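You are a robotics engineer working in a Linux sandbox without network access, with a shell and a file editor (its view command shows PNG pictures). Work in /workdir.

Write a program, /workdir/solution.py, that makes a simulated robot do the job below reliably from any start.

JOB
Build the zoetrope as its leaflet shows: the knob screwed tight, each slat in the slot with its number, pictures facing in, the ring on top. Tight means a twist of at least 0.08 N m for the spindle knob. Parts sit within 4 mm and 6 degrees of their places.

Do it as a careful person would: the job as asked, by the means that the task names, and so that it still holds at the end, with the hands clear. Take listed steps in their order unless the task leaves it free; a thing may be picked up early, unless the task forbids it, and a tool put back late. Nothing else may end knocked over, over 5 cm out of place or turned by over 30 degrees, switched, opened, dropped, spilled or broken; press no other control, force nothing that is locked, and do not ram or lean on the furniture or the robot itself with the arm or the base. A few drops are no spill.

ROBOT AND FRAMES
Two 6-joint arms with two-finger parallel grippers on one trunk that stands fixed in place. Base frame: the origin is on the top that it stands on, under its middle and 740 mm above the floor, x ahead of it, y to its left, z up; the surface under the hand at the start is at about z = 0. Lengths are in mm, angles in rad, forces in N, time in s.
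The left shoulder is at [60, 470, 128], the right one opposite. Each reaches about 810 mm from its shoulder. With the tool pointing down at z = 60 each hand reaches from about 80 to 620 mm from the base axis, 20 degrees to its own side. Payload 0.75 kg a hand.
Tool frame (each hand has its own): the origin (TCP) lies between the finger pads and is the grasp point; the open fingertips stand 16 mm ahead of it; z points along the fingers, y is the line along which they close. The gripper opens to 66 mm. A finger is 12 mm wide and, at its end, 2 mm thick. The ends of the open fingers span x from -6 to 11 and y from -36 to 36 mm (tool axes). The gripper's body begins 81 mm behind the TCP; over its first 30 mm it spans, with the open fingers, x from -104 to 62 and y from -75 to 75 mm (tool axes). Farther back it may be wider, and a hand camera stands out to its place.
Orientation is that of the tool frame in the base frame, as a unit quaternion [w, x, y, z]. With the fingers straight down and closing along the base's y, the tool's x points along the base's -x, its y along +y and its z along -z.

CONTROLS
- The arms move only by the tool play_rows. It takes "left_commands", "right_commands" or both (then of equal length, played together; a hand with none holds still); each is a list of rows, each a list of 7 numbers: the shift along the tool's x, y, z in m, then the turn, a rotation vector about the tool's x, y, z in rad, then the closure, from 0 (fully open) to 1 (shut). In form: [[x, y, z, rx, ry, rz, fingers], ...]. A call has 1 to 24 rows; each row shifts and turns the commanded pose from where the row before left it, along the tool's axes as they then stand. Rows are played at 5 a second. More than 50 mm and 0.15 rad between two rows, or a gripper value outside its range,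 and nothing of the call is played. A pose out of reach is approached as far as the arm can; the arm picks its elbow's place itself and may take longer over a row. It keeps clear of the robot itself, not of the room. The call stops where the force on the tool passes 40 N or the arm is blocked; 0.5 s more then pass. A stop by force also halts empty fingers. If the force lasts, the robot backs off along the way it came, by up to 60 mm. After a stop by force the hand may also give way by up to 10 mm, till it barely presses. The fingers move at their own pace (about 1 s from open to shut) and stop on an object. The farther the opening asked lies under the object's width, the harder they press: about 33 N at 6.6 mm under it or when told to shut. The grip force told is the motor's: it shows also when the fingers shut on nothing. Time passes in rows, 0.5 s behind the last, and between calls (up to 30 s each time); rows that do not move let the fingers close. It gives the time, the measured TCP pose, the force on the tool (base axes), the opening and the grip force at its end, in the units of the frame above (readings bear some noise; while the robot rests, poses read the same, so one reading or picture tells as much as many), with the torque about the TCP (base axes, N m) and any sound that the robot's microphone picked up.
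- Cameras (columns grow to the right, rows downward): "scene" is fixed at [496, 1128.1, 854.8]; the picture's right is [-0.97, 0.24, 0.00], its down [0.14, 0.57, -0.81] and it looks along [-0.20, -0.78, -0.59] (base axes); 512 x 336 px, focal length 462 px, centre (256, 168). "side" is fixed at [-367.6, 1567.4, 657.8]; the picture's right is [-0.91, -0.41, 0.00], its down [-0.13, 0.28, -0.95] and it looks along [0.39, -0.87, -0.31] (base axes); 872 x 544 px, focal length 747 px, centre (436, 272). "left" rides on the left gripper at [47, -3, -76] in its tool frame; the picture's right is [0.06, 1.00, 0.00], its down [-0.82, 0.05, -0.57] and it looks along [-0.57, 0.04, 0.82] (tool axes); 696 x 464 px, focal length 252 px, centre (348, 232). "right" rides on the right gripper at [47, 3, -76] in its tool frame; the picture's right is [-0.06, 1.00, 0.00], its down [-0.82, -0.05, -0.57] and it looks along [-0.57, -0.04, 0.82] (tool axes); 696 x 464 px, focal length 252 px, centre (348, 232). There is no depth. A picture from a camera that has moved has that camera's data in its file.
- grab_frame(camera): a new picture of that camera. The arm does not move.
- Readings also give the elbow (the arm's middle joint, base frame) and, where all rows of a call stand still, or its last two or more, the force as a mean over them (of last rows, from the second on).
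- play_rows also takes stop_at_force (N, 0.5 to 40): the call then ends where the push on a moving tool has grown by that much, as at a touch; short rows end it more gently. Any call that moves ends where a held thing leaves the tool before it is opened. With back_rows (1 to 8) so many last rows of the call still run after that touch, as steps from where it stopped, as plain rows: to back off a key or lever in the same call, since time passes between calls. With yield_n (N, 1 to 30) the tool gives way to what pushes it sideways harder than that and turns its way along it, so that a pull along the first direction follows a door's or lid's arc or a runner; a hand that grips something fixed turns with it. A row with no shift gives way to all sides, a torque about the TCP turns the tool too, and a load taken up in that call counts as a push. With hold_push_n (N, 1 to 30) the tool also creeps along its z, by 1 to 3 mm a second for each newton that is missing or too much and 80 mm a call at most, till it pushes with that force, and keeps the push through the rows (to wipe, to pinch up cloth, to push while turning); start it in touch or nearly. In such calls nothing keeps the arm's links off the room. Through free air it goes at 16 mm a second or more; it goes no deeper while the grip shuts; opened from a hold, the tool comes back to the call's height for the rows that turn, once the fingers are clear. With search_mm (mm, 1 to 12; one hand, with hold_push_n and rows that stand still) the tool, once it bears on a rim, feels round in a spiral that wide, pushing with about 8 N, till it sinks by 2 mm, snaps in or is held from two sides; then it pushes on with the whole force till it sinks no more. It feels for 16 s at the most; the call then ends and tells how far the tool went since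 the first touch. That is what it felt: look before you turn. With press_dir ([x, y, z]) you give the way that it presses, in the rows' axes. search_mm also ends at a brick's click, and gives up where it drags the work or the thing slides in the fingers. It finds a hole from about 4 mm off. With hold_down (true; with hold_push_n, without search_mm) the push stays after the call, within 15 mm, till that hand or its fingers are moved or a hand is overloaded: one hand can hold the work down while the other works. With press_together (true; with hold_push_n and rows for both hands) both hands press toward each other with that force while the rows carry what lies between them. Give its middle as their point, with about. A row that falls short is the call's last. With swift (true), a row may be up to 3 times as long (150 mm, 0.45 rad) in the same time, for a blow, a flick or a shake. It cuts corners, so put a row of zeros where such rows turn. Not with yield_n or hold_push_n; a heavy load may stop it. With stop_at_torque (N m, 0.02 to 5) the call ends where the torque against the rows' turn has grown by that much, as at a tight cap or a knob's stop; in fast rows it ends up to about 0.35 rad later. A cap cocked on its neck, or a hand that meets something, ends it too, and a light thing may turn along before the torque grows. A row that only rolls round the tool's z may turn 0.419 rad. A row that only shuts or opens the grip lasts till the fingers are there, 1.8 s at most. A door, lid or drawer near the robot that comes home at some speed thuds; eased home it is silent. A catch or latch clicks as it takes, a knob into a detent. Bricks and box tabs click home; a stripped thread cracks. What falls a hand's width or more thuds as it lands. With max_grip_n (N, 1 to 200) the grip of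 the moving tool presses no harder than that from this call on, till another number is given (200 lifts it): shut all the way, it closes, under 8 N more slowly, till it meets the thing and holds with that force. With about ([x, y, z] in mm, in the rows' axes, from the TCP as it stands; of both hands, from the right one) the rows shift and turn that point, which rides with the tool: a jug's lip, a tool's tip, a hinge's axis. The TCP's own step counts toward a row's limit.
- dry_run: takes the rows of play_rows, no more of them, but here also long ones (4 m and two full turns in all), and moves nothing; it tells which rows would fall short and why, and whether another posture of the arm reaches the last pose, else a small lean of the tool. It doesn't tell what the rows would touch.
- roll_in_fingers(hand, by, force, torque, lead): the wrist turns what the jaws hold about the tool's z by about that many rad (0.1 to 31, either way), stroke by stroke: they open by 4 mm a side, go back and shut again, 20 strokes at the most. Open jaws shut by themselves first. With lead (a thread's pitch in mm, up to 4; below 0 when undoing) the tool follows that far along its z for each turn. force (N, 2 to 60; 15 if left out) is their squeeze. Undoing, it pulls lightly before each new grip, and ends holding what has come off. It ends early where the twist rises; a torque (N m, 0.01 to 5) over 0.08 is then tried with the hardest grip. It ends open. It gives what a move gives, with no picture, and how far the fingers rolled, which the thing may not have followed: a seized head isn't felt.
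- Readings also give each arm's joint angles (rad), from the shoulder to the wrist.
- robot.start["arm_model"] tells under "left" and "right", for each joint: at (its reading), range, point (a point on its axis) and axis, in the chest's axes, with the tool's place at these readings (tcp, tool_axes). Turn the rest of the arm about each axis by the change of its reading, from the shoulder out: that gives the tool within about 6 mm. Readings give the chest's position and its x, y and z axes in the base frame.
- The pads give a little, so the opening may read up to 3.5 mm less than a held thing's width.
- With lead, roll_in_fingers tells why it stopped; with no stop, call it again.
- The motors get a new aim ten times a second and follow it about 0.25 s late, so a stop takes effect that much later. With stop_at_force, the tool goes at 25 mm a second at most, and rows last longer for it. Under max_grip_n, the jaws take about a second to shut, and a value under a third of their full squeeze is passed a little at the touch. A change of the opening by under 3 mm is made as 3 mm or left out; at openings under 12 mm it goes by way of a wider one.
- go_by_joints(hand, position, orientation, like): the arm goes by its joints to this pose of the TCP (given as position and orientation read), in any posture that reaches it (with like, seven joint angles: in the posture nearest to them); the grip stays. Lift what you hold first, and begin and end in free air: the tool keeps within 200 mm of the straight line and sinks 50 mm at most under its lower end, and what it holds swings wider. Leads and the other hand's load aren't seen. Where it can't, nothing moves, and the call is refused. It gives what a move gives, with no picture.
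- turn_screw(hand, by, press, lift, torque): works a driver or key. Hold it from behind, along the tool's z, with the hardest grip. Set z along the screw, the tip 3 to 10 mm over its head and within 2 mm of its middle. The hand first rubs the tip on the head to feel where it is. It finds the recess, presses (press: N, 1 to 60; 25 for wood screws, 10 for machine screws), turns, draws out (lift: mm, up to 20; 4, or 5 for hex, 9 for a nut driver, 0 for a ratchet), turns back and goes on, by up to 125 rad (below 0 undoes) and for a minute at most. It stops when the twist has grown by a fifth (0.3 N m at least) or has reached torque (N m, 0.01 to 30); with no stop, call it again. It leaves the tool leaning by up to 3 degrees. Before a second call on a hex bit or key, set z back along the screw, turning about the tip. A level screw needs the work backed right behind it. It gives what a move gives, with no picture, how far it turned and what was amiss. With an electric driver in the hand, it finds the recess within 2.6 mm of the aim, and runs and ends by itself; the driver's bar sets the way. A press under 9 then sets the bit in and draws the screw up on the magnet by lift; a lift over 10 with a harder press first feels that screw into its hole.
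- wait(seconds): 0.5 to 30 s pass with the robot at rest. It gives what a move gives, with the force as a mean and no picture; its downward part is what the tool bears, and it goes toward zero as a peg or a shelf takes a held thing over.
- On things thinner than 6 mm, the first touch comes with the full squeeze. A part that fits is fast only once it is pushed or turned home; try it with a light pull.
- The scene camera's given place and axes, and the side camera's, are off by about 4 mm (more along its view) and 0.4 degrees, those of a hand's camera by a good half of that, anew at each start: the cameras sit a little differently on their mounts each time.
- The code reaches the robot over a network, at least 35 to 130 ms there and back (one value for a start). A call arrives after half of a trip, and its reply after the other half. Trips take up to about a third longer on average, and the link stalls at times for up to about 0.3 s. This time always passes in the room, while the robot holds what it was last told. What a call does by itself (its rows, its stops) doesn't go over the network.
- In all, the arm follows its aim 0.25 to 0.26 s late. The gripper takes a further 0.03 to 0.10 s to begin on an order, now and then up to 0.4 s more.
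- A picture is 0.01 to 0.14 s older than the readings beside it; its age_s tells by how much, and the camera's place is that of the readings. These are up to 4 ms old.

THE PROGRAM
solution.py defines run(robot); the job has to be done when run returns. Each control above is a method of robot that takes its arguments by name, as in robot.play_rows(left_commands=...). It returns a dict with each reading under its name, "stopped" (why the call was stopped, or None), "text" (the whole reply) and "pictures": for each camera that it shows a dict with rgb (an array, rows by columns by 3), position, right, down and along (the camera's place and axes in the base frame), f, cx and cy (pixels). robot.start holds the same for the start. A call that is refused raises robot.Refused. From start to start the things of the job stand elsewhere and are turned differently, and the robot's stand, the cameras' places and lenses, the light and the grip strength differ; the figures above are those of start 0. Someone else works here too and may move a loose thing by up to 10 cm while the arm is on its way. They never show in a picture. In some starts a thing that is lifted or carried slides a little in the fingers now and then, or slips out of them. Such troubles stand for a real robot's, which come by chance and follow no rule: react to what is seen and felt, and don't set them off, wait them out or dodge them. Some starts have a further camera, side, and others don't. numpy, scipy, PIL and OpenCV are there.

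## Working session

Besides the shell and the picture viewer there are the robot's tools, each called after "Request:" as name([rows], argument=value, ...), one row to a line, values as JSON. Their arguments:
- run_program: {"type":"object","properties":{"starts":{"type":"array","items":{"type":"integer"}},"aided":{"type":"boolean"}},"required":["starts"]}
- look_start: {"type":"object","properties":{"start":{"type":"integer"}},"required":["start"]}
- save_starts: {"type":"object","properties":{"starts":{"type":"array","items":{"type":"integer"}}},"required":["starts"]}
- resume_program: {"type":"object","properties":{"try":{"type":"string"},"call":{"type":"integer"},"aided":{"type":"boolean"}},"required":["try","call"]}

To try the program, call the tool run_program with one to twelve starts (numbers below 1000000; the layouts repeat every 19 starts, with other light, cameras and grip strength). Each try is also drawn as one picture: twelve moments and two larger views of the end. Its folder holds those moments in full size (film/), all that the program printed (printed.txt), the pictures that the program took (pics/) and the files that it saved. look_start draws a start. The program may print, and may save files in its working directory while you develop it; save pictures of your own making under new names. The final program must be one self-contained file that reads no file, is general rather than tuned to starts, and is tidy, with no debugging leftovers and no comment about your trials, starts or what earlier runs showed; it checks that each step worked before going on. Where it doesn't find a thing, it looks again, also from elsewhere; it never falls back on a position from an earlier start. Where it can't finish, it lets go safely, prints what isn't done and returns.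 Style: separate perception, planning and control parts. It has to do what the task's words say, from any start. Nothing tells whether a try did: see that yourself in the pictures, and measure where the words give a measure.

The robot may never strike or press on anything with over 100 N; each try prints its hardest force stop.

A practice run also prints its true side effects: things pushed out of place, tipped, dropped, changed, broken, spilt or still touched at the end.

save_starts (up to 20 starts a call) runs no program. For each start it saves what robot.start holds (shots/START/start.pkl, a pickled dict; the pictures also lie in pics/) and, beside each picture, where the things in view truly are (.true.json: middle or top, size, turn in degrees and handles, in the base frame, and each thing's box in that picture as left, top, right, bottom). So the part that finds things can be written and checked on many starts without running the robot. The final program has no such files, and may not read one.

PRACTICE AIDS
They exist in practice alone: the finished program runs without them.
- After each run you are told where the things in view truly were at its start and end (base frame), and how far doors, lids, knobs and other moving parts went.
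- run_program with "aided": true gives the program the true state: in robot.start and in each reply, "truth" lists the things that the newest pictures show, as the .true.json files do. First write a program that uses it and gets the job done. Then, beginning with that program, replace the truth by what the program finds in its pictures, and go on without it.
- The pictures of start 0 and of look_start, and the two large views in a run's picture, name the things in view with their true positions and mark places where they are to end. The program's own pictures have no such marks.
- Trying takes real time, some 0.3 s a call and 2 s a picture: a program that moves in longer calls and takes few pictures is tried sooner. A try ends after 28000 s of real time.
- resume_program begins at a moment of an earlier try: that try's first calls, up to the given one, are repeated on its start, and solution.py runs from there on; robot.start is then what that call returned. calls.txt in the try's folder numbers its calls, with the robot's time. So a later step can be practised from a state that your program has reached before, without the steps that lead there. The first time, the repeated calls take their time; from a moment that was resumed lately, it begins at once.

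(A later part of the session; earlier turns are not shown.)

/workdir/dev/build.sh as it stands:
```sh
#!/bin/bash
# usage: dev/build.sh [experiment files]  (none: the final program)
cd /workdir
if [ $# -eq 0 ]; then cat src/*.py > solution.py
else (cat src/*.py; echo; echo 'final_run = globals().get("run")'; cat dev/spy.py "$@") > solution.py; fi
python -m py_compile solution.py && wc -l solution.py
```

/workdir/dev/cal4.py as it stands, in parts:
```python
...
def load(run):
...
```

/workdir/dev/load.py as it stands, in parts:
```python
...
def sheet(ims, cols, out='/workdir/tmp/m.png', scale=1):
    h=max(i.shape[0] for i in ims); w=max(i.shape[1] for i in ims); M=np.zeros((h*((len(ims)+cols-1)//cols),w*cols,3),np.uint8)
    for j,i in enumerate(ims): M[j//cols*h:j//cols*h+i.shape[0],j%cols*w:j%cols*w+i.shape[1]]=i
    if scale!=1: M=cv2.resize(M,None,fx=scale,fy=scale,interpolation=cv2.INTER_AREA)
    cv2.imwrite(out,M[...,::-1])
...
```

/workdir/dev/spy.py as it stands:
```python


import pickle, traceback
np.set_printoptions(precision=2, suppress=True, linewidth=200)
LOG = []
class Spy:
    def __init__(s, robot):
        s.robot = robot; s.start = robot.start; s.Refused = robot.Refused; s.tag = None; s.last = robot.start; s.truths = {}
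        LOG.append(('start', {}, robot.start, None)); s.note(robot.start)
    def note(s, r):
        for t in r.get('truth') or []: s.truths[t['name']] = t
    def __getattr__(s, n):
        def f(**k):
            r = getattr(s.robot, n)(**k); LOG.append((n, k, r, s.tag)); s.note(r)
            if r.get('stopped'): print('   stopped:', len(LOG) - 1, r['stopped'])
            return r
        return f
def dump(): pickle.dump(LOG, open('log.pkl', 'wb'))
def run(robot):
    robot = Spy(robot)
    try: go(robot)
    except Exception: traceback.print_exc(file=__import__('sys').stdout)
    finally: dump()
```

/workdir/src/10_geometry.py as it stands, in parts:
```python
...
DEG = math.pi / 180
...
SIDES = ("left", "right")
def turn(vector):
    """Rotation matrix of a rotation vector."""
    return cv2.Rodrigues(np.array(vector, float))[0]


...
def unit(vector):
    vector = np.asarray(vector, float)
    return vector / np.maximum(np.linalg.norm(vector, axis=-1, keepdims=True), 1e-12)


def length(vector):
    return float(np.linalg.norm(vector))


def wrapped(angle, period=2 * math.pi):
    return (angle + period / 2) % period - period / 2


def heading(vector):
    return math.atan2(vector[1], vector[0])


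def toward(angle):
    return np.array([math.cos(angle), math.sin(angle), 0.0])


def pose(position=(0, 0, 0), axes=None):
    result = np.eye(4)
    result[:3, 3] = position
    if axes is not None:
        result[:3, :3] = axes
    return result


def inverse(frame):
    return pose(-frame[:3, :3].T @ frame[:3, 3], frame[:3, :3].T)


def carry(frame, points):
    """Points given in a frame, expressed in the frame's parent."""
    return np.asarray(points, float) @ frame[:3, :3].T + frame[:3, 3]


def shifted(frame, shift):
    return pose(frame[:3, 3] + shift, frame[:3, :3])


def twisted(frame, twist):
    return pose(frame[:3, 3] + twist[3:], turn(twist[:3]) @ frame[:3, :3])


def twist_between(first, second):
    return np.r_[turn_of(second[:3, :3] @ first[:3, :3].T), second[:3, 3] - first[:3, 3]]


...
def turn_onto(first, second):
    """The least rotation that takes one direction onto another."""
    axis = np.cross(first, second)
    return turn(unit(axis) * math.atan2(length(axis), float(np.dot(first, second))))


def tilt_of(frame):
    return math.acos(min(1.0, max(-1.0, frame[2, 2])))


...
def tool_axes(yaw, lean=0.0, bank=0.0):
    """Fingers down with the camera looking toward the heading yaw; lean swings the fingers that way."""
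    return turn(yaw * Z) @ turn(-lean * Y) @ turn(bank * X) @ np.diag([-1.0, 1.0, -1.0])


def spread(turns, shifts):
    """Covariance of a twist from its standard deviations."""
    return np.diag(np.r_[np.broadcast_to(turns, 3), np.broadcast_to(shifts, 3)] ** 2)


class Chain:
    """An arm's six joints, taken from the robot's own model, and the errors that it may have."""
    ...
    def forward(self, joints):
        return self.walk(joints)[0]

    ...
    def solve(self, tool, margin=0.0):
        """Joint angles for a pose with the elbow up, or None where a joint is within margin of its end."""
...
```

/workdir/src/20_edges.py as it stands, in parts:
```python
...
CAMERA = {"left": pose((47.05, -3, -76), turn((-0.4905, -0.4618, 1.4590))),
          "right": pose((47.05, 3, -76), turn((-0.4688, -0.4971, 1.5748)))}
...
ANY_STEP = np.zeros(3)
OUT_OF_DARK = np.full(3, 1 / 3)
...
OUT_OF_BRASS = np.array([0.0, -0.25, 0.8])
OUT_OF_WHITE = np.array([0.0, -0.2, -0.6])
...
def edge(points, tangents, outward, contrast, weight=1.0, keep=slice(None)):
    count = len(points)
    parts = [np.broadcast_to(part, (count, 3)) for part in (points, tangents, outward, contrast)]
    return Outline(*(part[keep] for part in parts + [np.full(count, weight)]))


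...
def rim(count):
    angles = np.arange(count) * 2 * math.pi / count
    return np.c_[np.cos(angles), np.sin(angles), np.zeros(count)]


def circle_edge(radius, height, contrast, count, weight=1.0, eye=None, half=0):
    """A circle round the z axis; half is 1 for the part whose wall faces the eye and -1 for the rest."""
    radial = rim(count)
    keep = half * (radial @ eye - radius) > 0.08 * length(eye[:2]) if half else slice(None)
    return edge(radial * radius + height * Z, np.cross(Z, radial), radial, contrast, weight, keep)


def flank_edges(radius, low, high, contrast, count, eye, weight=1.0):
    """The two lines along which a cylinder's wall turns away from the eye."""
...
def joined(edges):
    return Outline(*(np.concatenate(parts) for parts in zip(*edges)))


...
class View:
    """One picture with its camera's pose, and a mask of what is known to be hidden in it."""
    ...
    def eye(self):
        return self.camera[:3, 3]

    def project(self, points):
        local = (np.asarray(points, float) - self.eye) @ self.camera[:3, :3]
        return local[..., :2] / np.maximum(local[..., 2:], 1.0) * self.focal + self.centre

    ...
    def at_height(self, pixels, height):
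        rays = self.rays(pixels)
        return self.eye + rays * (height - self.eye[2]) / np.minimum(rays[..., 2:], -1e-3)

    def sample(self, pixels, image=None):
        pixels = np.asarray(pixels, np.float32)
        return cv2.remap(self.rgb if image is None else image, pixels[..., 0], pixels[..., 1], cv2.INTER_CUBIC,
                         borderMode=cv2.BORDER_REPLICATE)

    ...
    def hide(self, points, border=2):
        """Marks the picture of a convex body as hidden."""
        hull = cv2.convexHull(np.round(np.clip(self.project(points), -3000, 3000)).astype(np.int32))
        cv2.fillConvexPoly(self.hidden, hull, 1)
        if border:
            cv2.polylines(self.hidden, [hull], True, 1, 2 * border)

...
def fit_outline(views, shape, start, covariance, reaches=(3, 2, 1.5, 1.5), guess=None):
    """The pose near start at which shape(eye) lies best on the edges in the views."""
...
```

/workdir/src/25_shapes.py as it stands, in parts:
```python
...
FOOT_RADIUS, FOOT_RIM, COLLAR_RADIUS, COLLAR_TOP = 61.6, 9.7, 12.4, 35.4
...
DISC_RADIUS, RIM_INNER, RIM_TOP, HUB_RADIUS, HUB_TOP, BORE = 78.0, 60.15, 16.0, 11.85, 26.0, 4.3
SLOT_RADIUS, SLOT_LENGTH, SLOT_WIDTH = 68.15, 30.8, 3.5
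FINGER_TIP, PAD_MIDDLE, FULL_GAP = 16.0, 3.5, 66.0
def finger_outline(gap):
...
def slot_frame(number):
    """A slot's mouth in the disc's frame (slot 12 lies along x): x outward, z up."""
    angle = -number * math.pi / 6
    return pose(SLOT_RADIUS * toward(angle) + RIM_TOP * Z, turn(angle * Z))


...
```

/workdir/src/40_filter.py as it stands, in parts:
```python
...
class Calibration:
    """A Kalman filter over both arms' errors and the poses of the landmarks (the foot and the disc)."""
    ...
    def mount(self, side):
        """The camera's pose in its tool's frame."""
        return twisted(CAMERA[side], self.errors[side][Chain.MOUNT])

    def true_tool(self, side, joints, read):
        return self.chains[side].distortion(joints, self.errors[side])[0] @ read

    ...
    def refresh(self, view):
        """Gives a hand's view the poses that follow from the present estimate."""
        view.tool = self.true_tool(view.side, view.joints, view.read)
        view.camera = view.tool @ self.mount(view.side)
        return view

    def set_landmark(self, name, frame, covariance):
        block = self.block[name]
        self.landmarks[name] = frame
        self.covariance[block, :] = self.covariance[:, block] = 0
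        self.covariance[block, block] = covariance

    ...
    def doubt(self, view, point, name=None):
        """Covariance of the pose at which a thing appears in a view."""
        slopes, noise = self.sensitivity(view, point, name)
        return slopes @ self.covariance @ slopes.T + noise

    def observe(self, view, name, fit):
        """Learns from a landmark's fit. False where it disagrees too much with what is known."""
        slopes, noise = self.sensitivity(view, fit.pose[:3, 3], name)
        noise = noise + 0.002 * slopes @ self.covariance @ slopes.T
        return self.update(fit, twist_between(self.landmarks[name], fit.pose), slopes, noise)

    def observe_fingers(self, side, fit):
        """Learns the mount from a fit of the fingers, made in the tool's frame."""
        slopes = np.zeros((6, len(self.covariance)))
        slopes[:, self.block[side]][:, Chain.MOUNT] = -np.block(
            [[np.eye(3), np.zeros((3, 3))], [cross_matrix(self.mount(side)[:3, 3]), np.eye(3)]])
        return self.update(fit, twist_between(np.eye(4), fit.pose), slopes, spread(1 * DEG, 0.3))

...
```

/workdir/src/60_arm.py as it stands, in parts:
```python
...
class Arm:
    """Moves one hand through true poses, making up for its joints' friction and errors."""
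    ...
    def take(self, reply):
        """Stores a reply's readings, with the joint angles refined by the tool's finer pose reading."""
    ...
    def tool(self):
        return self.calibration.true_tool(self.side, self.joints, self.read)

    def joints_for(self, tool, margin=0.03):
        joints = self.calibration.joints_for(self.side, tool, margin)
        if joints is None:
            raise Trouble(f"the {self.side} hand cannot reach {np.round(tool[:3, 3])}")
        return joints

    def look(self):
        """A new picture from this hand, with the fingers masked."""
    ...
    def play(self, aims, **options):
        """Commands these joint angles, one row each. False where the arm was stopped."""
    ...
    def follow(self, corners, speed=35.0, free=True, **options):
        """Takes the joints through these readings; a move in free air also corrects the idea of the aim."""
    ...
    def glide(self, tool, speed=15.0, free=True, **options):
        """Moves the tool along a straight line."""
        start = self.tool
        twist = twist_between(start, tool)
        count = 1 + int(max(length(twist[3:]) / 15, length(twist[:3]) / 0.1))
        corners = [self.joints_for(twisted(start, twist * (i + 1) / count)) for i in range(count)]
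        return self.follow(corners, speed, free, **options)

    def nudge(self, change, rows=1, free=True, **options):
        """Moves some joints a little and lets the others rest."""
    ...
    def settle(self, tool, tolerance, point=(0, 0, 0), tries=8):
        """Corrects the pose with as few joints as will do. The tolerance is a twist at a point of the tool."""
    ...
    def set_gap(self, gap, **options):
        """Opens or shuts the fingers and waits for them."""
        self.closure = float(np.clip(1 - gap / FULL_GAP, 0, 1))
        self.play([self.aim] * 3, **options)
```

Request:
run_program(starts=[0,9,13,15], aided=true)

```text
start 0: the program ran to its end; ended at 30 s after 26 calls; force stops 0; side effects: none; picture: runs/006_start0/film.png
truly, at the start (base frame, mm): zoetrope foot middle [236.0, 46.0, 47.0], turned -91.0 degrees; brass bearing middle [360.0, 229.0, 15.0], turned 140.0 degrees; slotted disc middle [153.0, 249.0, 22.0], turned 136.0 degrees; white spacer middle [376.0, 77.0, 6.0], turned -6.0 degrees; picture slat middle [396.0, -218.0, 52.0], turned -89.0 degrees; picture slat middle [411.0, 366.0, 52.0], turned -90.0 degrees; picture slat middle [400.0, -380.0, 52.0], turned -89.0 degrees; picture slat middle [411.0, 204.0, 52.0], turned -90.0 degrees; picture slat middle [411.0, 474.0, 52.0], turned -90.0 degrees; picture slat middle [395.0, -164.0, 52.0], turned -89.0 degrees; picture slat middle [411.0, 312.0, 52.0], turned -90.0 degrees; picture slat middle [399.0, -326.0, 52.0], turned -89.0 degrees; picture slat middle [411.0, 420.0, 52.0], turned -90.0 degrees; picture slat middle [394.0, -110.0, 52.0], turned -89.0 degrees; picture slat middle [398.0, -272.0, 52.0], turned -89.0 degrees; picture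 slat middle [411.0, 258.0, 52.0], turned -90.0 degrees
truly, at the end (base frame, mm): zoetrope foot middle [236.0, 46.0, 47.0], turned -91.0 degrees; brass bearing middle [360.0, 229.0, 15.0], turned 140.0 degrees; slotted disc middle [153.0, 249.0, 22.0], turned 136.0 degrees; white spacer middle [376.0, 77.0, 6.0], turned -6.0 degrees; picture slat middle [396.0, -218.0, 52.0], turned -89.0 degrees; picture slat middle [411.0, 366.0, 52.0], turned -90.0 degrees; picture slat middle [400.0, -380.0, 52.0], turned -89.0 degrees; picture slat middle [411.0, 204.0, 52.0], turned -90.0 degrees; picture slat middle [411.0, 474.0, 52.0], turned -90.0 degrees; picture slat middle [395.0, -164.0, 52.0], turned -89.0 degrees; picture slat middle [411.0, 312.0, 52.0], turned -90.0 degrees; picture slat middle [399.0, -326.0, 52.0], turned -89.0 degrees; picture slat middle [411.0, 420.0, 52.0], turned -90.0 degrees; picture slat middle [394.0, -110.0, 52.0], turned -89.0 degrees; picture slat middle [398.0, -272.0, 52.0], turned -89.0 degrees; picture slat middle [411.0, 258.0, 52.0], turned -90.0 degrees
right [ 0.42 -0.44  0.14 -1.21 -3.56  0.3 ]
right [ 0.79 -0.15 -0.11 -0.8  -0.35 -0.2 ]
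right [-0.17 -0.09 -0.2   0.94 -0.13  1.7 ]
right [ 0.11  0.74  0.27 -1.96  1.09 -1.5 ]
right [-0.26 -0.23 -0.06 -2.41 -1.5  -1.2 ]
right [ 0.48 -0.21  0.1   0.7   1.2  -0.9 ]
left [ 0.11 -0.46 -0.16 -4.31  1.26  2.7 ]
left [-0.21 -0.35  0.15  2.2   1.45  0.7 ]
left [ 0.05  0.77  0.15 -1.36 -0.57 -3.8 ]
left [ 0.12 -0.18  0.15 -1.76  2.11  1.4 ]
left [-0.08 -0.18 -0.44 -0.61 -2.6  -1.1 ]
left [-0.19  0.17  0.28  1.9   0.1   1.1 ]

start 9: the program ran to its end; ended at 30 s after 26 calls; force stops 0; side effects: none; picture: runs/006_start9/film.png
truly, at the start (base frame, mm): zoetrope foot middle [350.0, 39.0, 47.0], turned -77.0 degrees; slotted disc middle [249.0, 420.0, 21.0], turned 11.0 degrees; white spacer middle [701.0, 278.0, 6.0], turned 79.0 degrees; picture slat middle [497.0, -230.0, 52.0], turned -86.0 degrees; picture slat middle [511.0, 366.0, 52.0], turned -90.0 degrees; picture slat middle [511.0, 204.0, 52.0], turned -90.0 degrees; picture slat middle [511.0, 474.0, 52.0], turned -90.0 degrees; picture slat middle [494.0, -176.0, 52.0], turned -86.0 degrees; picture slat middle [511.0, 312.0, 52.0], turned -90.0 degrees; picture slat middle [511.0, 420.0, 52.0], turned -90.0 degrees; picture slat middle [491.0, -122.0, 52.0], turned -86.0 degrees; picture slat middle [501.0, -284.0, 52.0], turned -86.0 degrees; picture slat middle [511.0, 258.0, 52.0], turned -90.0 degrees; top ring middle [320.0, -173.0, 17.0], turned -106.0 degrees; spindle knob middle [409.0, -301.0, 18.0], turned -2.0 degrees; disc board middle [396.0, 339.0, 11.0], turned -90.0 degrees
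truly, at the end (base frame, mm): zoetrope foot middle [350.0, 39.0, 47.0], turned -77.0 degrees; slotted disc middle [249.0, 420.0, 21.0], turned 11.0 degrees; white spacer middle [701.0, 278.0, 6.0], turned 79.0 degrees; picture slat middle [497.0, -230.0, 52.0], turned -86.0 degrees; picture slat middle [511.0, 366.0, 52.0], turned -90.0 degrees; picture slat middle [508.0, -391.0, 52.0], turned -86.0 degrees; picture slat middle [511.0, 204.0, 52.0], turned -90.0 degrees; picture slat middle [511.0, 474.0, 52.0], turned -90.0 degrees; picture slat middle [494.0, -176.0, 52.0], turned -86.0 degrees; picture slat middle [511.0, 312.0, 52.0], turned -90.0 degrees; picture slat middle [504.0, -337.0, 52.0], turned -86.0 degrees; picture slat middle [511.0, 420.0, 52.0], turned -90.0 degrees; picture slat middle [491.0, -122.0, 52.0], turned -86.0 degrees; picture slat middle [511.0, 258.0, 52.0], turned -90.0 degrees; top ring middle [320.0, -173.0, 17.0], turned -106.0 degrees; spindle knob middle [409.0, -301.0, 18.0], turned -2.0 degrees
right [ 0.55 -0.44 -0.04 -1.01 -1.86  1.8 ]
right [ 0.47 -0.33  0.33 -1.3  -1.75  3.2 ]
right [ 0.13  0.57 -0.06  0.24  0.87 -2.7 ]
right [-0.28  0.31 -0.38 -0.46 -2.61 -1.1 ]
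right [ 0.25 -0.25  0.34 -2.61  1.9   1.4 ]
right [ 0.29  0.03  0.19  1.4   0.8  -0.4 ]
left [ 0.14 -0.48  0.15 -2.71  1.26 -0.  ]
left [-0.69 -0.11 -0.15  2.1  -0.35  0.6 ]
left [ 0.03  0.65 -0.02 -0.96  0.03 -1.1 ]
left [ 0.06 -0.14  0.16  0.04  0.31  1.3 ]
left [-0.07 -0.04 -0.17 -2.61 -0.7  -0.3 ]
left [-0.2  -0.21 -0.05  2.3   0.7  -0.1 ]

start 13: the program ran to its end; ended at 31 s after 26 calls; force stops 0; side effects: none; picture: runs/006_start13/film.png
truly, at the start (base frame, mm): zoetrope foot middle [307.0, 90.0, 47.0], turned -74.0 degrees; brass bearing middle [241.0, 526.0, 15.0], turned -160.0 degrees; slotted disc middle [284.0, 321.0, 22.0], turned -88.0 degrees; white spacer middle [163.0, 242.0, 9.0], turned 102.0 degrees; picture slat middle [452.0, -171.0, 52.0], turned -90.0 degrees; picture slat middle [431.0, 422.0, 52.0], turned -88.0 degrees; picture slat middle [451.0, -333.0, 52.0], turned -90.0 degrees; picture slat middle [436.0, 260.0, 52.0], turned -88.0 degrees; picture slat middle [427.0, 530.0, 52.0], turned -88.0 degrees; picture slat middle [453.0, -117.0, 52.0], turned -90.0 degrees; picture slat middle [432.0, 368.0, 52.0], turned -88.0 degrees; picture slat middle [451.0, -279.0, 52.0], turned -90.0 degrees; picture slat middle [429.0, 476.0, 52.0], turned -88.0 degrees; picture slat middle [453.0, -63.0, 52.0], turned -90.0 degrees; picture slat middle [452.0, -225.0, 52.0], turned -90.0 degrees; picture slat middle [434.0, 314.0, 52.0], turned -88.0 degrees
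truly, at the end (base frame, mm): zoetrope foot middle [307.0, 90.0, 47.0], turned -74.0 degrees; brass bearing middle [241.0, 526.0, 15.0], turned -160.0 degrees; slotted disc middle [284.0, 321.0, 22.0], turned -88.0 degrees; white spacer middle [163.0, 242.0, 9.0], turned 102.0 degrees; picture slat middle [452.0, -171.0, 52.0], turned -90.0 degrees; picture slat middle [431.0, 422.0, 52.0], turned -88.0 degrees; picture slat middle [451.0, -333.0, 52.0], turned -90.0 degrees; picture slat middle [436.0, 260.0, 52.0], turned -88.0 degrees; picture slat middle [427.0, 530.0, 52.0], turned -88.0 degrees; picture slat middle [453.0, -117.0, 52.0], turned -90.0 degrees; picture slat middle [432.0, 368.0, 52.0], turned -88.0 degrees; picture slat middle [451.0, -279.0, 52.0], turned -90.0 degrees; picture slat middle [429.0, 476.0, 52.0], turned -88.0 degrees; picture slat middle [453.0, -63.0, 52.0], turned -90.0 degrees; picture slat middle [452.0, -225.0, 52.0], turned -90.0 degrees; picture slat middle [434.0, 314.0, 52.0], turned -88.0 degrees
right [-0.62 -0.73 -0.14 -1.11 -1.16 -2.4 ]
right [ 0.3  -0.22  0.34 -0.4  -0.65  0.2 ]
right [ 0.17  0.56 -0.28  0.64  1.47 -0.3 ]
right [-0.37  0.19 -0.15 -0.66 -1.61  0.1 ]
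right [ 0.18 -0.3   0.22 -3.41  0.7   0.6 ]
right [ 0.42  0.23  0.2   1.   -0.5  -2.4 ]
left [ 0.46 -0.27 -0.24 -2.11  2.16 -1.2 ]
left [-0.62 -0.42 -0.07  0.3  -0.75  3.2 ]
left [-0.03  0.62 -0.08 -2.26 -0.97 -1.  ]
left [ 0.25  0.21  0.15  1.44  2.91 -1.1 ]
left [-0.27 -0.54  0.28 -0.91 -2.6   1.4 ]
left [-0.15  0.23 -0.27  0.3  -0.7  -1.9 ]

start 15: the program ran to its end; ended at 31 s after 26 calls; force stops 0; side effects: none; picture: runs/006_start15/film.png
truly, at the start (base frame, mm): zoetrope foot middle [314.0, 6.0, 47.0], turned -117.0 degrees; brass bearing middle [428.0, 229.0, 15.0], turned -141.0 degrees; slotted disc middle [242.0, 399.0, 22.0], turned 92.0 degrees; white spacer middle [632.0, 456.0, 6.0], turned -130.0 degrees; picture slat middle [506.0, -249.0, 52.0], turned -92.0 degrees; picture slat middle [480.0, 352.0, 52.0], turned -96.0 degrees; picture slat middle [501.0, -411.0, 52.0], turned -92.0 degrees; picture slat middle [463.0, 191.0, 52.0], turned -96.0 degrees; picture slat middle [491.0, 460.0, 52.0], turned -96.0 degrees; picture slat middle [508.0, -195.0, 52.0], turned -92.0 degrees; picture slat middle [474.0, 299.0, 52.0], turned -96.0 degrees; picture slat middle [502.0, -357.0, 52.0], turned -92.0 degrees; picture slat middle [485.0, 406.0, 52.0], turned -96.0 degrees; picture slat middle [510.0, -141.0, 52.0], turned -92.0 degrees; picture slat middle [504.0, -303.0, 52.0], turned -92.0 degrees; picture slat middle [469.0, 245.0, 52.0], turned -96.0 degrees
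truly, at the end (base frame, mm): zoetrope foot middle [314.0, 6.0, 47.0], turned -117.0 degrees; brass bearing middle [428.0, 229.0, 15.0], turned -141.0 degrees; slotted disc middle [242.0, 399.0, 22.0], turned 92.0 degrees; white spacer middle [632.0, 456.0, 6.0], turned -130.0 degrees; picture slat middle [506.0, -249.0, 52.0], turned -92.0 degrees; picture slat middle [480.0, 352.0, 52.0], turned -96.0 degrees; picture slat middle [501.0, -411.0, 52.0], turned -92.0 degrees; picture slat middle [463.0, 191.0, 52.0], turned -96.0 degrees; picture slat middle [491.0, 460.0, 52.0], turned -96.0 degrees; picture slat middle [508.0, -195.0, 52.0], turned -92.0 degrees; picture slat middle [474.0, 299.0, 52.0], turned -96.0 degrees; picture slat middle [502.0, -357.0, 52.0], turned -92.0 degrees; picture slat middle [485.0, 406.0, 52.0], turned -96.0 degrees; picture slat middle [510.0, -141.0, 52.0], turned -92.0 degrees; picture slat middle [504.0, -303.0, 52.0], turned -92.0 degrees; picture slat middle [469.0, 245.0, 52.0], turned -96.0 degrees
right [ 0.25 -0.66  0.07 -1.81 -2.86  2.6 ]
right [ 0.67 -0.02  0.16 -0.7  -1.05  2.1 ]
right [-0.05  0.5  -0.46 -2.06 -0.73 -2.8 ]
right [-0.12  0.37  0.38  0.14  1.19 -0.9 ]
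right [-0.09 -0.52 -0.26 -0.71 -1.3   3.6 ]
right [ 0.67  0.26  0.1   2.    1.4  -3.1 ]
left [ 0.22 -0.33  0.04 -1.01  2.16  0.2 ]
left [-0.77 -0.24 -0.29  0.5  -1.55  1.  ]
left [-0.41  0.01  0.02 -2.96  0.23  1.5 ]
left [ 0.36  0.72  0.36  1.44  1.81 -4.2 ]
left [-0.22 -0.43 -0.02 -1.61  0.2   1.5 ]
left [-0.37  0.2  -0.13  1.3   0.7  -0.1 ]
```

```bash
cd /workdir; ls runs/006_start9/pics | head -40 | tr '\n' ' '; cat >> dev/load.py <<'E'
def load_log(run): return pickle.load(open(f'/workdir/runs/{run}/log.pkl','rb'))
class Replay:
    def __init__(s,L): s.start=L[0][2]
    def grab_frame(s,**k): return s.next
def views_of(run):
    L=load_log(run); st=L[0][2]; C=Calibration({s:Chain(st['arm_model'][s],pose(st['chest position'])) for s in SIDES}); R=Replay(L); A={s:Arm(R,s,C) for s in SIDES}; V=[]; tr=st.get('truth')
    for i,(n,k,r,tag) in enumerate(L):
        if 'left_position' in r:
            for a in A.values(): a.take(r)
        if n=='grab_frame' and k['camera'] in SIDES:
            R.next=r; v=A[k['camera']].look(); v.truth=r.get('truth'); v.call=i; v.tag=tag; V.append(v)
    return st,C,V
E
python - <<'E'
exec(open('/workdir/dev/load.py').read())
st,C,V=views_of('006_start9')
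sheet([v.rgb.astype(np.uint8) for v in V],3,scale=.75)
E
```

```text
000_left.json 000_left.png 000_right.json 000_right.png 000_scene.json 000_scene.png 000_side.json 000_side.png 003_right.json 003_right.png 006_right.json 006_right.png 008_right.json 008_right.png 010_right.json 010_right.png 013_right.json 013_right.png 015_right.json 015_right.png 019_left.json 019_left.png 021_left.json 021_left.png 023_left.json 023_left.png 026_left.json 026_left.png 028_left.json 028_left.png 030_left.json 030_left.png 
```

View /workdir/tmp/m.png

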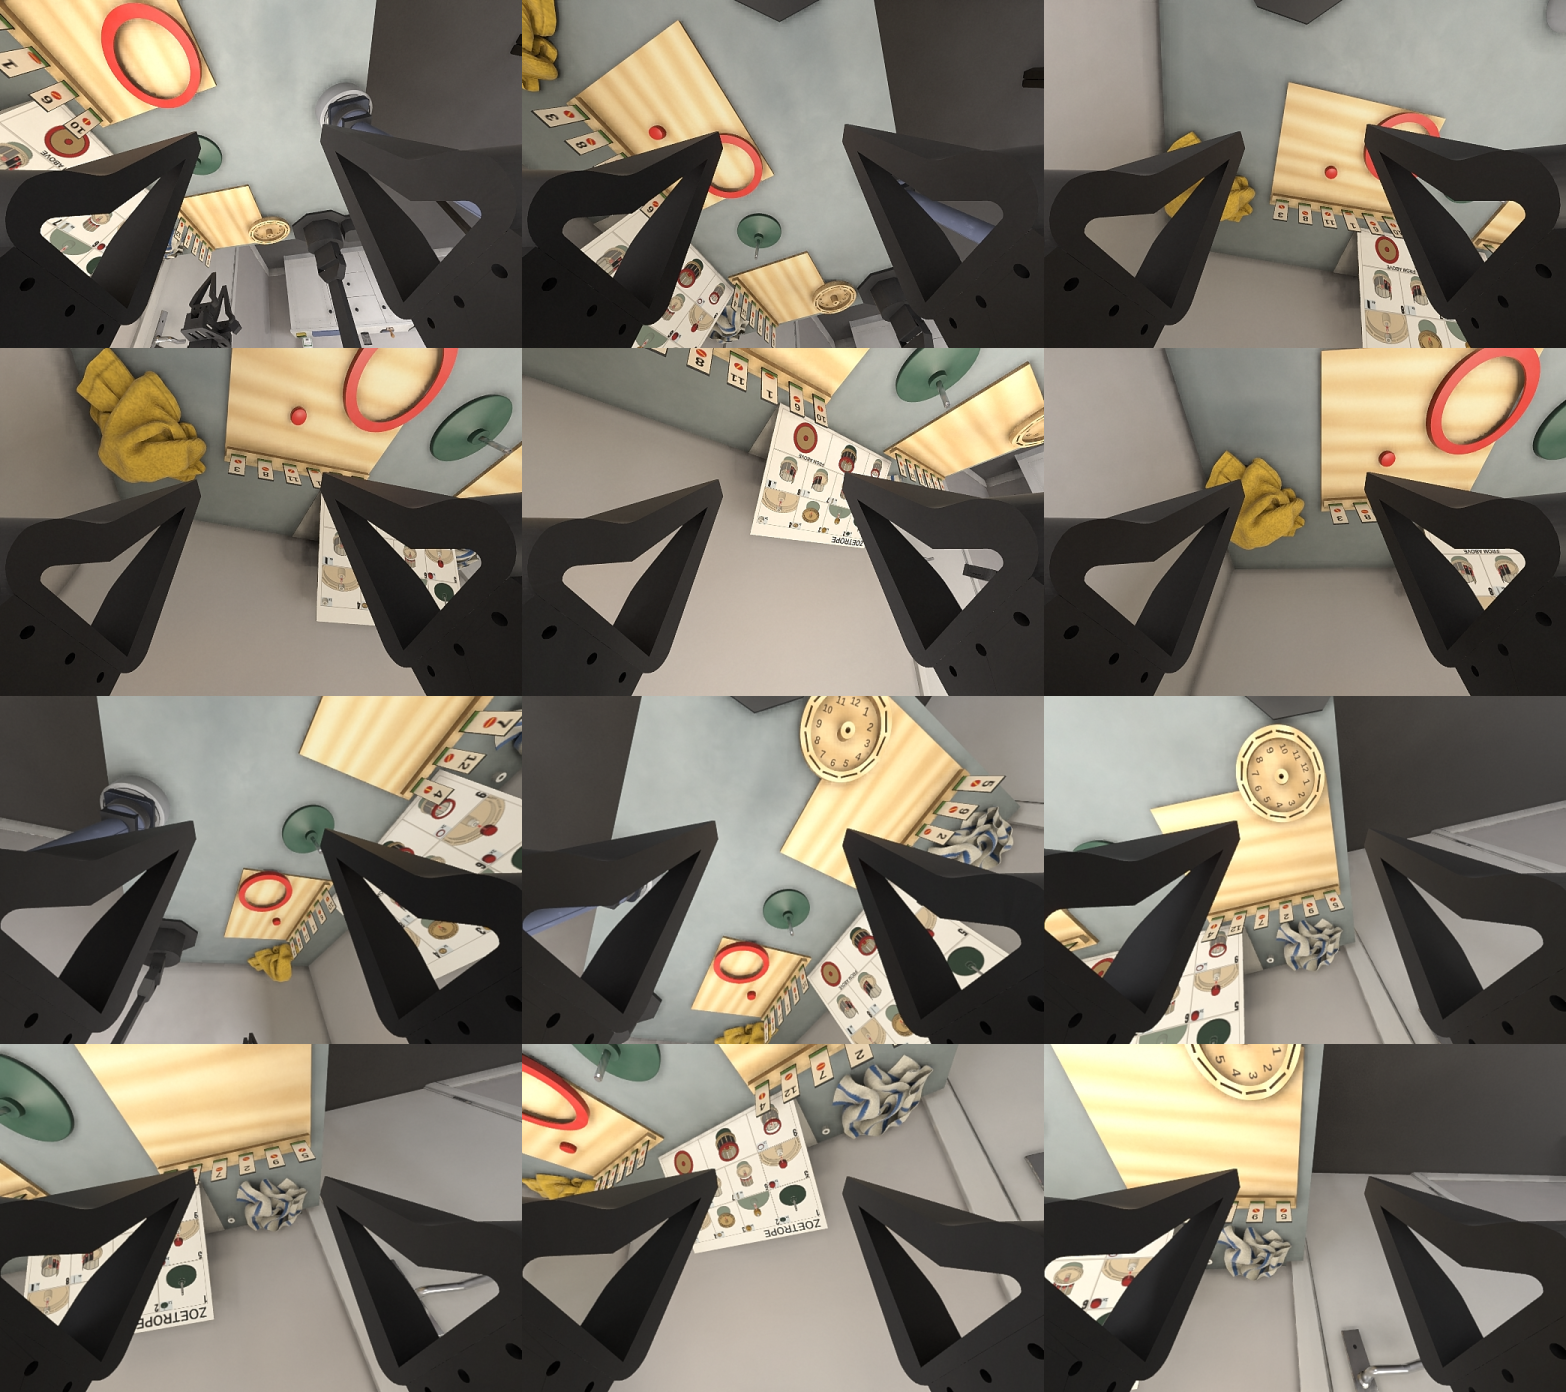

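```bash
cd /workdir; cat >> src/20_edges.py <<'E'


def fit_points(view, points, pixels, start, covariance):
    """The pose near start at which a thing's points show at these pixels."""
    prior, current = np.linalg.inv(covariance), start
    for scale in (100, 30, 10, 3, 2, 2):
        world = carry(current, points)
        seen = view.project(world)
        by_shift = np.stack([(view.project(world + 0.01 * axis) - seen) * 100 for axis in (X, Y, Z)], 2)
        slopes = np.concatenate([np.cross((world - current[:3, 3])[:, None], by_shift), by_shift], 2).reshape(-1, 6)
        weights = np.repeat(1 / (1 + ((pixels - seen) ** 2).sum(1) / scale ** 2), 2)
        pull = slopes.T @ (weights * (pixels - seen).ravel()) - prior @ twist_between(start, current)
        current = twisted(current, np.linalg.solve(slopes.T @ (slopes * weights[:, None]) + prior, pull))
    return current


def blobs(mask, least, most=10 ** 6):
    """The pixels (column, row) of each connected patch of a mask."""
    count, labels, stats, _ = cv2.connectedComponentsWithStats(mask.astype(np.uint8))
    for label in range(1, count):
        left, top, width, height, area = stats[label]
        if least <= area <= most:
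            yield np.argwhere(labels[top:top + height, left:left + width] == label)[:, ::-1] + (left, top)
E
cat >> src/25_shapes.py <<'E'


def tube_outline(eye, radius, height, bore, contrast):
    """A short cylinder seen from anywhere, with a bore unless that is 0."""
    radial = rim(48)
    wall = (radial @ eye - radius) / length(eye)
    edges = flank_edges(radius, 0, height, contrast, 5, eye)
    for level, normal in ((0, -Z), (height, Z)):
        face = (eye - level * Z) @ normal > 0
        circle = (radial * radius + level * Z, np.cross(Z, radial))
        if face:
            edges.append(edge(*circle, radial, contrast, 1.0, wall < -0.03))
            edges.append(edge(*circle, radial, ANY_STEP, 0.5, wall > 0.15))
            if bore:
                edges.append(circle_edge(bore, level, OUT_OF_DARK, 16))
        else:
            edges.append(edge(*circle, normal, contrast, 0.5, wall > 0.1))
    return joined(edges)
E
cat > src/30_find.py <<'E'


# ======================================================================================
# Perception: finding the parts in a picture
# ======================================================================================

def colours(rgb):
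    """Hue in degrees, saturation and value."""
    return np.moveaxis(cv2.cvtColor(np.clip(rgb, 0, 255).astype(np.float32) / 255, cv2.COLOR_RGB2HSV), -1, 0)


def slot_marks(view, height):
    """Dark dashes of a slot's size: their middles, their crosswise directions and their pixels."""
    grey = cv2.GaussianBlur(view.rgb.mean(2), (0, 0), 0.7)
    ground = cv2.morphologyEx(grey, cv2.MORPH_CLOSE, np.ones((17, 17), np.uint8))
    marks = []
    for pixels in blobs((grey < 0.55 * ground) & (ground > 70) & (view.hidden == 0), 12, 2500):
        flat = view.at_height(pixels, height)[:, :2]
        variances, directions = np.linalg.eigh(np.cov(flat.T))
        width, span = np.sqrt(12 * np.abs(variances))
        if 22 < span < 40 and width < 8:
            marks.append((flat.mean(0), directions[:, 0], pixels.mean(0)))
    return marks


def spot_disc(view, height):
    """A rough pose of the disc, up to a twelfth of a turn, with its slots' middles and their pixels."""
    marks = slot_marks(view, height + RIM_TOP)
    if len(marks) < 5:
        return None
    votes = np.array([middle + sign * SLOT_RADIUS * across for middle, across, _ in marks for sign in (1, -1)])
    near = np.linalg.norm(votes[:, None] - votes[None], axis=2) < 18
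    agreed = np.nonzero(near[near.sum(1).argmax()])[0]
    if len(agreed) < 5:
        return None
    centre = votes[agreed].mean(0)
    angles = np.array([heading(marks[vote // 2][0] - centre) for vote in agreed])
    yaw = np.angle(np.exp(12j * angles).mean()) / 12
    points = np.array([slot_frame(-round((angle - yaw) / (30 * DEG)))[:3, 3] for angle in angles])
    return pose((*centre, height), turn(yaw * Z)), points, np.array([marks[vote // 2][2] for vote in agreed])
E
cat > dev/t2.py <<'E'
exec(open('dev/load.py').read())
ims=[];P=[]
for run in ('006_start9','006_start0','006_start13','006_start15'):
    st,C,V=views_of(run); T=[t for t in st['truth'] if t['name']=='slotted disc'][0]
    for v in V[6:]:
        s=spot_disc(v,9)
        if s is None: continue
        D,p,px=s; cov=spread((6*DEG,6*DEG,10*DEG),(20,20,10)); g=fit_points(v,p,px,D,cov); f=fit_outline([v],disc_outline,D,cov,guess=g)
        print(run,len(p),f.pose[:3,3],T['centre'],round(tilt_of(f.pose)/DEG,1),round(f.share,2),f.count)
        if len(p)>10:
            x=np.linspace(-80,80,320); G=np.stack(list(np.meshgrid(x,-x))+[np.full((320,320),8.)],-1); ims.append(np.clip(v.sample(v.project(carry(f.pose,G))),0,255).astype(np.uint8))
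sheet(ims[:8],4)
E
python dev/t2.py
```

```text
006_start9 8 [205.54 405.68  -5.09] [249.0, 420.0, 21.0] 3.1 0.99 295
006_start9 12 [231.98 379.32  11.66] [249.0, 420.0, 21.0] 7.8 0.99 398
006_start9 5 [243.49 380.17  17.7 ] [249.0, 420.0, 21.0] 8.4 1.0 150
006_start0 5 [139.47 250.14  12.15] [153.0, 249.0, 22.0] 4.6 1.0 133
006_start0 13 [142.45 246.81  12.97] [153.0, 249.0, 22.0] 5.1 1.0 400
006_start0 9 [150.66 238.22  16.99] [153.0, 249.0, 22.0] 6.3 1.0 333
006_start13 5 [294.86 316.53   7.61] [284.0, 321.0, 22.0] 0.5 1.0 111
006_start13 11 [285.54 316.92   6.87] [284.0, 321.0, 22.0] 0.6 0.99 357
006_start13 12 [277.44 320.08   8.05] [284.0, 321.0, 22.0] 0.4 0.99 356
006_start13 7 [274.63 324.99   6.46] [284.0, 321.0, 22.0] 0.2 0.98 245
006_start15 10 [248.43 405.21  14.51] [242.0, 399.0, 22.0] 1.8 0.99 336
006_start15 13 [243.05 404.41  10.61] [242.0, 399.0, 22.0] 1.5 1.0 400
006_start15 5 [241.39 402.99  10.19] [242.0, 399.0, 22.0] 1.2 1.0 160
```

View /workdir/tmp/m.png

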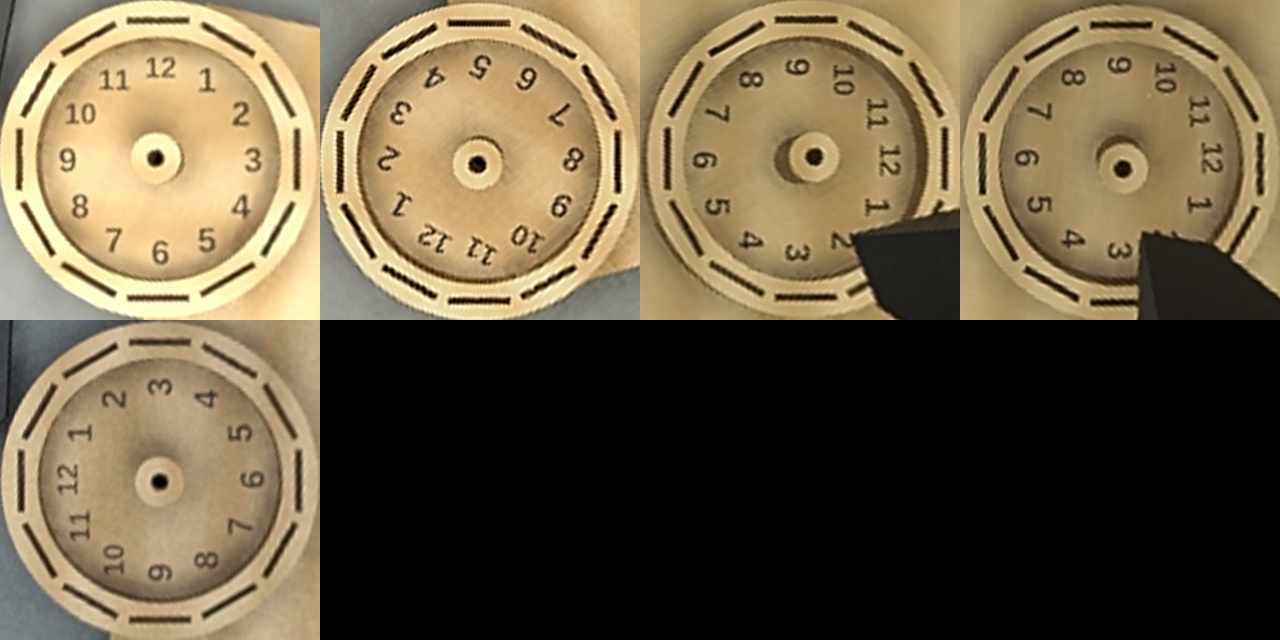

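```bash
cd /workdir; cat > dev/x0.py <<'E'
OUT = open('out.txt', 'w')
def say(*a): print(*a, file=OUT, flush=True)
U6 = np.array([57.3, 57.3, 57.3, 1, 1, 1])
def look_pose(side, P, axes, d, u=348, v=100):
    ray = CAMERA[side][:3, :3] @ unit([(u - 348) / 251.5, (v - 232) / 251.5, 1])
    return pose(np.array(P) - axes @ (CAMERA[side][:3, 3] + d * ray), axes)
def bearing_to(a, P): return heading(np.array(P) - a.chain.shoulder)
def travel(a, T, z=230):
    def via(T):
        d = T[:3, 3] - a.chain.shoulder; r = min(length(d[:2]), 470)
        return a.joints_for(pose(a.chain.shoulder * (1, 1, 0) + r * toward(heading(d)) + max(z, T[2, 3]) * Z, T[:3, :3]))
    a.follow([via(a.tool), via(T), a.joints_for(T)])
def setup(robot):
    st = robot.start; C = Calibration({s: Chain(st['arm_model'][s], pose(st['chest position'])) for s in SIDES})
    A = {s: Arm(robot, s, C) for s in SIDES}
    for s in SIDES:
        f = fit_outline([View(st['pictures'][s], C.mount(s))], lambda e: finger_outline(66), np.eye(4), spread(.3 * DEG, 2.5), (10, 6, 3, 2, 1.5)); C.observe_fingers(s, f)
    return C, A
def see_disc(a, C, shape=disc_outline, blobs=True):
    v = a.look(); D = C.landmarks['disc']; cov = C.doubt(v, D[:3, 3], 'disc'); g = None
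    s = spot_disc(v, D[2, 3]) if blobs else None
    if s is not None:
        R, p, px = s; k = round(wrapped(heading(D[:3, 0]) - heading(R[:3, 0])) / (30 * DEG))
        g = fit_points(v, p @ turn(k * 30 * DEG * Z), px, D, cov)
    f = fit_outline([v], shape, D, cov, guess=g); d = twist_between(D, f.pose); ok = C.observe(v, 'disc', f)
    say('disc', s is not None, d * U6, round(f.share, 2), ok, round(C.misfit)); return C.refresh(v)
def see_foot(a, C, shape=foot_outline, v=None, reaches=(6, 4, 2, 1.5)):
    v = v or a.look(); F = C.landmarks['foot']; f = fit_outline([v], shape, F, C.doubt(v, F[:3, 3], 'foot'), reaches); d = twist_between(F, f.pose)
    ok = C.observe(v, 'foot', f); say('foot', d * U6, round(f.share, 2), f.count, ok, round(C.misfit)); return C.refresh(v)
def calibrate(a, C, looks=((0, 0, 260), (35, 15, 230), (-35, -10, 230))):
    for yaw, lean, d in looks:
        P = C.landmarks['disc'][:3, 3]
        T = look_pose(a.side, P, tool_axes(bearing_to(a, P) + yaw * DEG, lean * DEG), d, v=90)
        if C.joints_for(a.side, T, .05) is None: say('skip look'); continue
        a.follow([a.joints_for(T)]); see_disc(a, C)
def drop(a, depth, rows=3, free=False):
    r = length((a.tool[:3, 3] - a.chain.shoulder)[:2]); a.nudge(np.eye(6)[1] * depth / r, rows, free)
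def above(a, T, depth):
    q = a.joints_for(T); q[1] -= depth / length((T[:3, 3] - a.chain.shoulder)[:2])
    return a.calibration.true_tool(a.side, q, a.chain.forward(q))
def tol(t, yaw, xy, z): return np.array([t * DEG, t * DEG, yaw * DEG, xy, xy, z])
E
cat > dev/e6.py <<'E'
def go(robot):
    C, A = setup(robot); L, R = A['left'], A['right']; T = robot.truths
    R.follow([R.joints_for(pose((330, -330, 260), tool_axes(.4)))])
    t = T['slotted disc']; C.set_landmark('disc', pose((*t['centre'][:2], 9), turn((t['yaw'] + 90) * DEG * Z)), spread((.01 * DEG, .01 * DEG, .5 * DEG), (.4, .4, .2)))
    calibrate(L, C)
    t = T['zoetrope foot']; C.set_landmark('foot', pose((*t['centre'][:2], 0)), spread(.01 * DEG, (1.5, 1.5, .1)))
    P = C.landmarks['foot'][:3, 3] + 30 * Z; hd = bearing_to(L, P)
    L.follow([L.joints_for(look_pose('left', P, tool_axes(hd, 15 * DEG), 250))]); see_foot(L, C)
    L.follow([L.joints_for(look_pose('left', P, tool_axes(hd + .4), 190, v=150))]); see_foot(L, C)
    top = COLLAR_TOP
    for name, rad, h, con in (('brass bearing', 13, 12, OUT_OF_BRASS), ('slotted disc', 0, 26, 0), ('white spacer', 9.5, 12, OUT_OF_WHITE)):
        robot.tag = name; t = T[name]; disc = rad == 0
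        shape = disc_outline if disc else (lambda e: tube_outline(e, rad, h, BORE, con))
        B = C.landmarks['disc'] if disc else pose(np.array(t['centre']) - Z * h / 2); yaw = bearing_to(L, B[:3, 3])
        grasp_z = 31.5 if disc else 17.5
        def grasp(B): return pose(B[:3, 3] + grasp_z * Z, tool_axes(yaw)) @ pose((-PAD_MIDDLE, 0, 0))
        travel(L, shifted(grasp(B), 45 * Z)); L.set_gap(50)
        v = L.look(); f = fit_outline([v], shape, B, spread(.5 * DEG, (3, 3, 1)), (8, 5, 3, 2, 1.5)); say(name, twist_between(B, f.pose) * U6, f.share, f.count); B = f.pose
        G = grasp(B); L.glide(shifted(G, 12 * Z)); say('settle', L.settle(above(L, G, 12), tol(1.5, 3, .8, 2))); drop(L, 12, free=True); say('at grasp', twist_between(G, L.tool) * U6)
        L.look(); L.set_gap(0); say('gap', L.gap, L.reply['left_finger_force']); H = inverse(L.tool) @ B; L.look()
        L.glide(shifted(L.tool, 40 * Z)); say('lifted', L.gap, L.force)
        F = C.landmarks['foot']; hd = bearing_to(L, F[:3, 3])
        def entry(z):
            W = pose(C.landmarks['foot'][:3, 3] + z * Z); Tl = pose((0, 0, 0), tool_axes(hd)); Tl[:3, :3] = turn_onto((Tl @ H)[:3, 2], Z) @ Tl[:3, :3]
            return shifted(Tl, W[:3, 3] - (Tl @ H)[:3, 3])
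        travel(L, entry(115), 180)
        for it in range(2):
            v = L.look(); f = fit_outline([v], shape, v.tool @ H, spread(1.5 * DEG, 1.5), (8, 5, 3, 2, 1.5)); say('in hand', twist_between(v.tool @ H, f.pose) * U6, f.share, f.count); H = inverse(v.tool) @ f.pose
            say('   H', H[:3, 3], H[:3, 2])
            v.hide(carry(f.pose, np.r_[rim(24) * (rad or 78), rim(24) * (rad or 78) + (16 if disc else h) * Z]))
            if not disc and top < 40: see_foot(L, C, foot_outline, v, (3, 2, 1.5))
            ok = L.settle(above(L, entry(95), 6), tol(.7, 3, .35, 2), H[:3, 3]); say('settle', ok, (L.tool @ H)[:3, 3] - C.landmarks['foot'][:3, 3])
        drop(L, 16, 5); say('dropped', (L.tool @ H)[:3, 3] - C.landmarks['foot'][:3, 3], L.force, L.reply['text'].split('\n')[-1]); L.look()
        if (L.tool @ H)[2, 3] > 91:
            L.play([L.aim] * 3, hold_push_n=6, search_mm=4); say('search', L.reply['text']); L.aim = L.joints - L.SAG
            say('searched', (L.tool @ H)[:3, 3] - C.landmarks['foot'][:3, 3]); L.look()
            if (L.tool @ H)[2, 3] > 92: return
        L.glide(entry(top - 5), 6, False); say('down', (L.tool @ H)[:3, 3] - C.landmarks['foot'][:3, 3], L.force, [l for l in L.reply['text'].split('\n') if not l.startswith(('left', 'right', 'chest', 't:'))]); L.look()
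        L.follow([L.joints]); L.set_gap(50); L.glide(entry(135)); L.look(); top += h
        say([(k, t['centre'], t['yaw'], t['tilt']) for k, t in robot.truths.items() if 'slat' not in k])
        if disc: C.set_landmark('disc', pose(C.landmarks['foot'][:3, 3] + (top - 26) * Z, turn(heading((entry(0) @ H)[:3, 0]) * Z)), spread((1 * DEG, 1 * DEG, 3 * DEG), 1))
    robot.tag = 'end'
    travel(L, pose((330, 330, 260), tool_axes(-.4))); L.look()
    calibrate(R, C, ((0, 20, 260), (25, 25, 230), (-25, 15, 230)))
E
dev/build.sh dev/x0.py dev/e6.py
```

```text
849 solution.py
```

Request:
run_program(starts=[17], aided=true)

```text
start 17: the program ran to its end; ended at 142 s after 116 calls; force stops 1, the hardest at 40 N; side effects: none; picture: runs/007_start17/film.png
truly, at the start (base frame, mm): zoetrope foot middle [335.0, 10.0, 47.0], turned -98.0 degrees; brass bearing middle [360.0, 519.0, 6.0], turned -85.0 degrees; slotted disc middle [265.0, 235.0, 22.0], turned -171.0 degrees; white spacer middle [191.0, 411.0, 6.0], turned 121.0 degrees; picture slat middle [501.0, -251.0, 52.0], turned -94.0 degrees; picture slat middle [511.0, 366.0, 52.0], turned -90.0 degrees; picture slat middle [490.0, -413.0, 52.0], turned -94.0 degrees; picture slat middle [511.0, 204.0, 52.0], turned -90.0 degrees; picture slat middle [511.0, 474.0, 52.0], turned -90.0 degrees; picture slat middle [504.0, -198.0, 52.0], turned -94.0 degrees; picture slat middle [511.0, 312.0, 52.0], turned -90.0 degrees; picture slat middle [494.0, -359.0, 52.0], turned -94.0 degrees; picture slat middle [511.0, 420.0, 52.0], turned -90.0 degrees; picture slat middle [508.0, -144.0, 52.0], turned -94.0 degrees; picture slat middle [497.0, -305.0, 52.0], turned -94.0 degrees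; picture slat middle [511.0, 258.0, 52.0], turned -90.0 degrees
truly, at the end (base frame, mm): zoetrope foot middle [330.0, 19.0, 47.0], turned -98.0 degrees; brass bearing middle [329.0, 19.0, 42.0], turned -143.0 degrees; slotted disc middle [380.0, -42.0, 46.0], turned -166.0 degrees; white spacer middle [335.0, 11.0, 90.0], turned 59.0 degrees; picture slat middle [503.0, -256.0, 52.0], turned -94.0 degrees; picture slat middle [511.0, 365.0, 52.0], turned -90.0 degrees; picture slat middle [491.0, -418.0, 52.0], turned -94.0 degrees; picture slat middle [512.0, 203.0, 52.0], turned -90.0 degrees; picture slat middle [511.0, 473.0, 52.0], turned -90.0 degrees; picture slat middle [506.0, -202.0, 52.0], turned -94.0 degrees; picture slat middle [511.0, 311.0, 52.0], turned -90.0 degrees; picture slat middle [495.0, -364.0, 52.0], turned -94.0 degrees; picture slat middle [511.0, 419.0, 52.0], turned -90.0 degrees; picture slat middle [510.0, -148.0, 52.0], turned -94.0 degrees; picture slat middle [499.0, -310.0, 52.0], turned -94.0 degrees; picture slat middle [511.0, 257.0, 52.0], turned -90.0 degrees
   stopped: 21 stopped in row 1 (left hand): the force on the tool passed its limit at 40 N (the readings are from after the stop); the commanded pose is now the measured one
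   stopped: 38 stopped in row 3 (left hand): the held thing left the tool; the commanded pose is now the measured one
   stopped: 64 stopped in row 3 (left hand): it sank and bears again, or is held from two sides; the commanded pose is now the measured one
   stopped: 101 stopped in row 3 (left hand): it sank and bears again, or is held from two sides; the commanded pose is now the measured one
```

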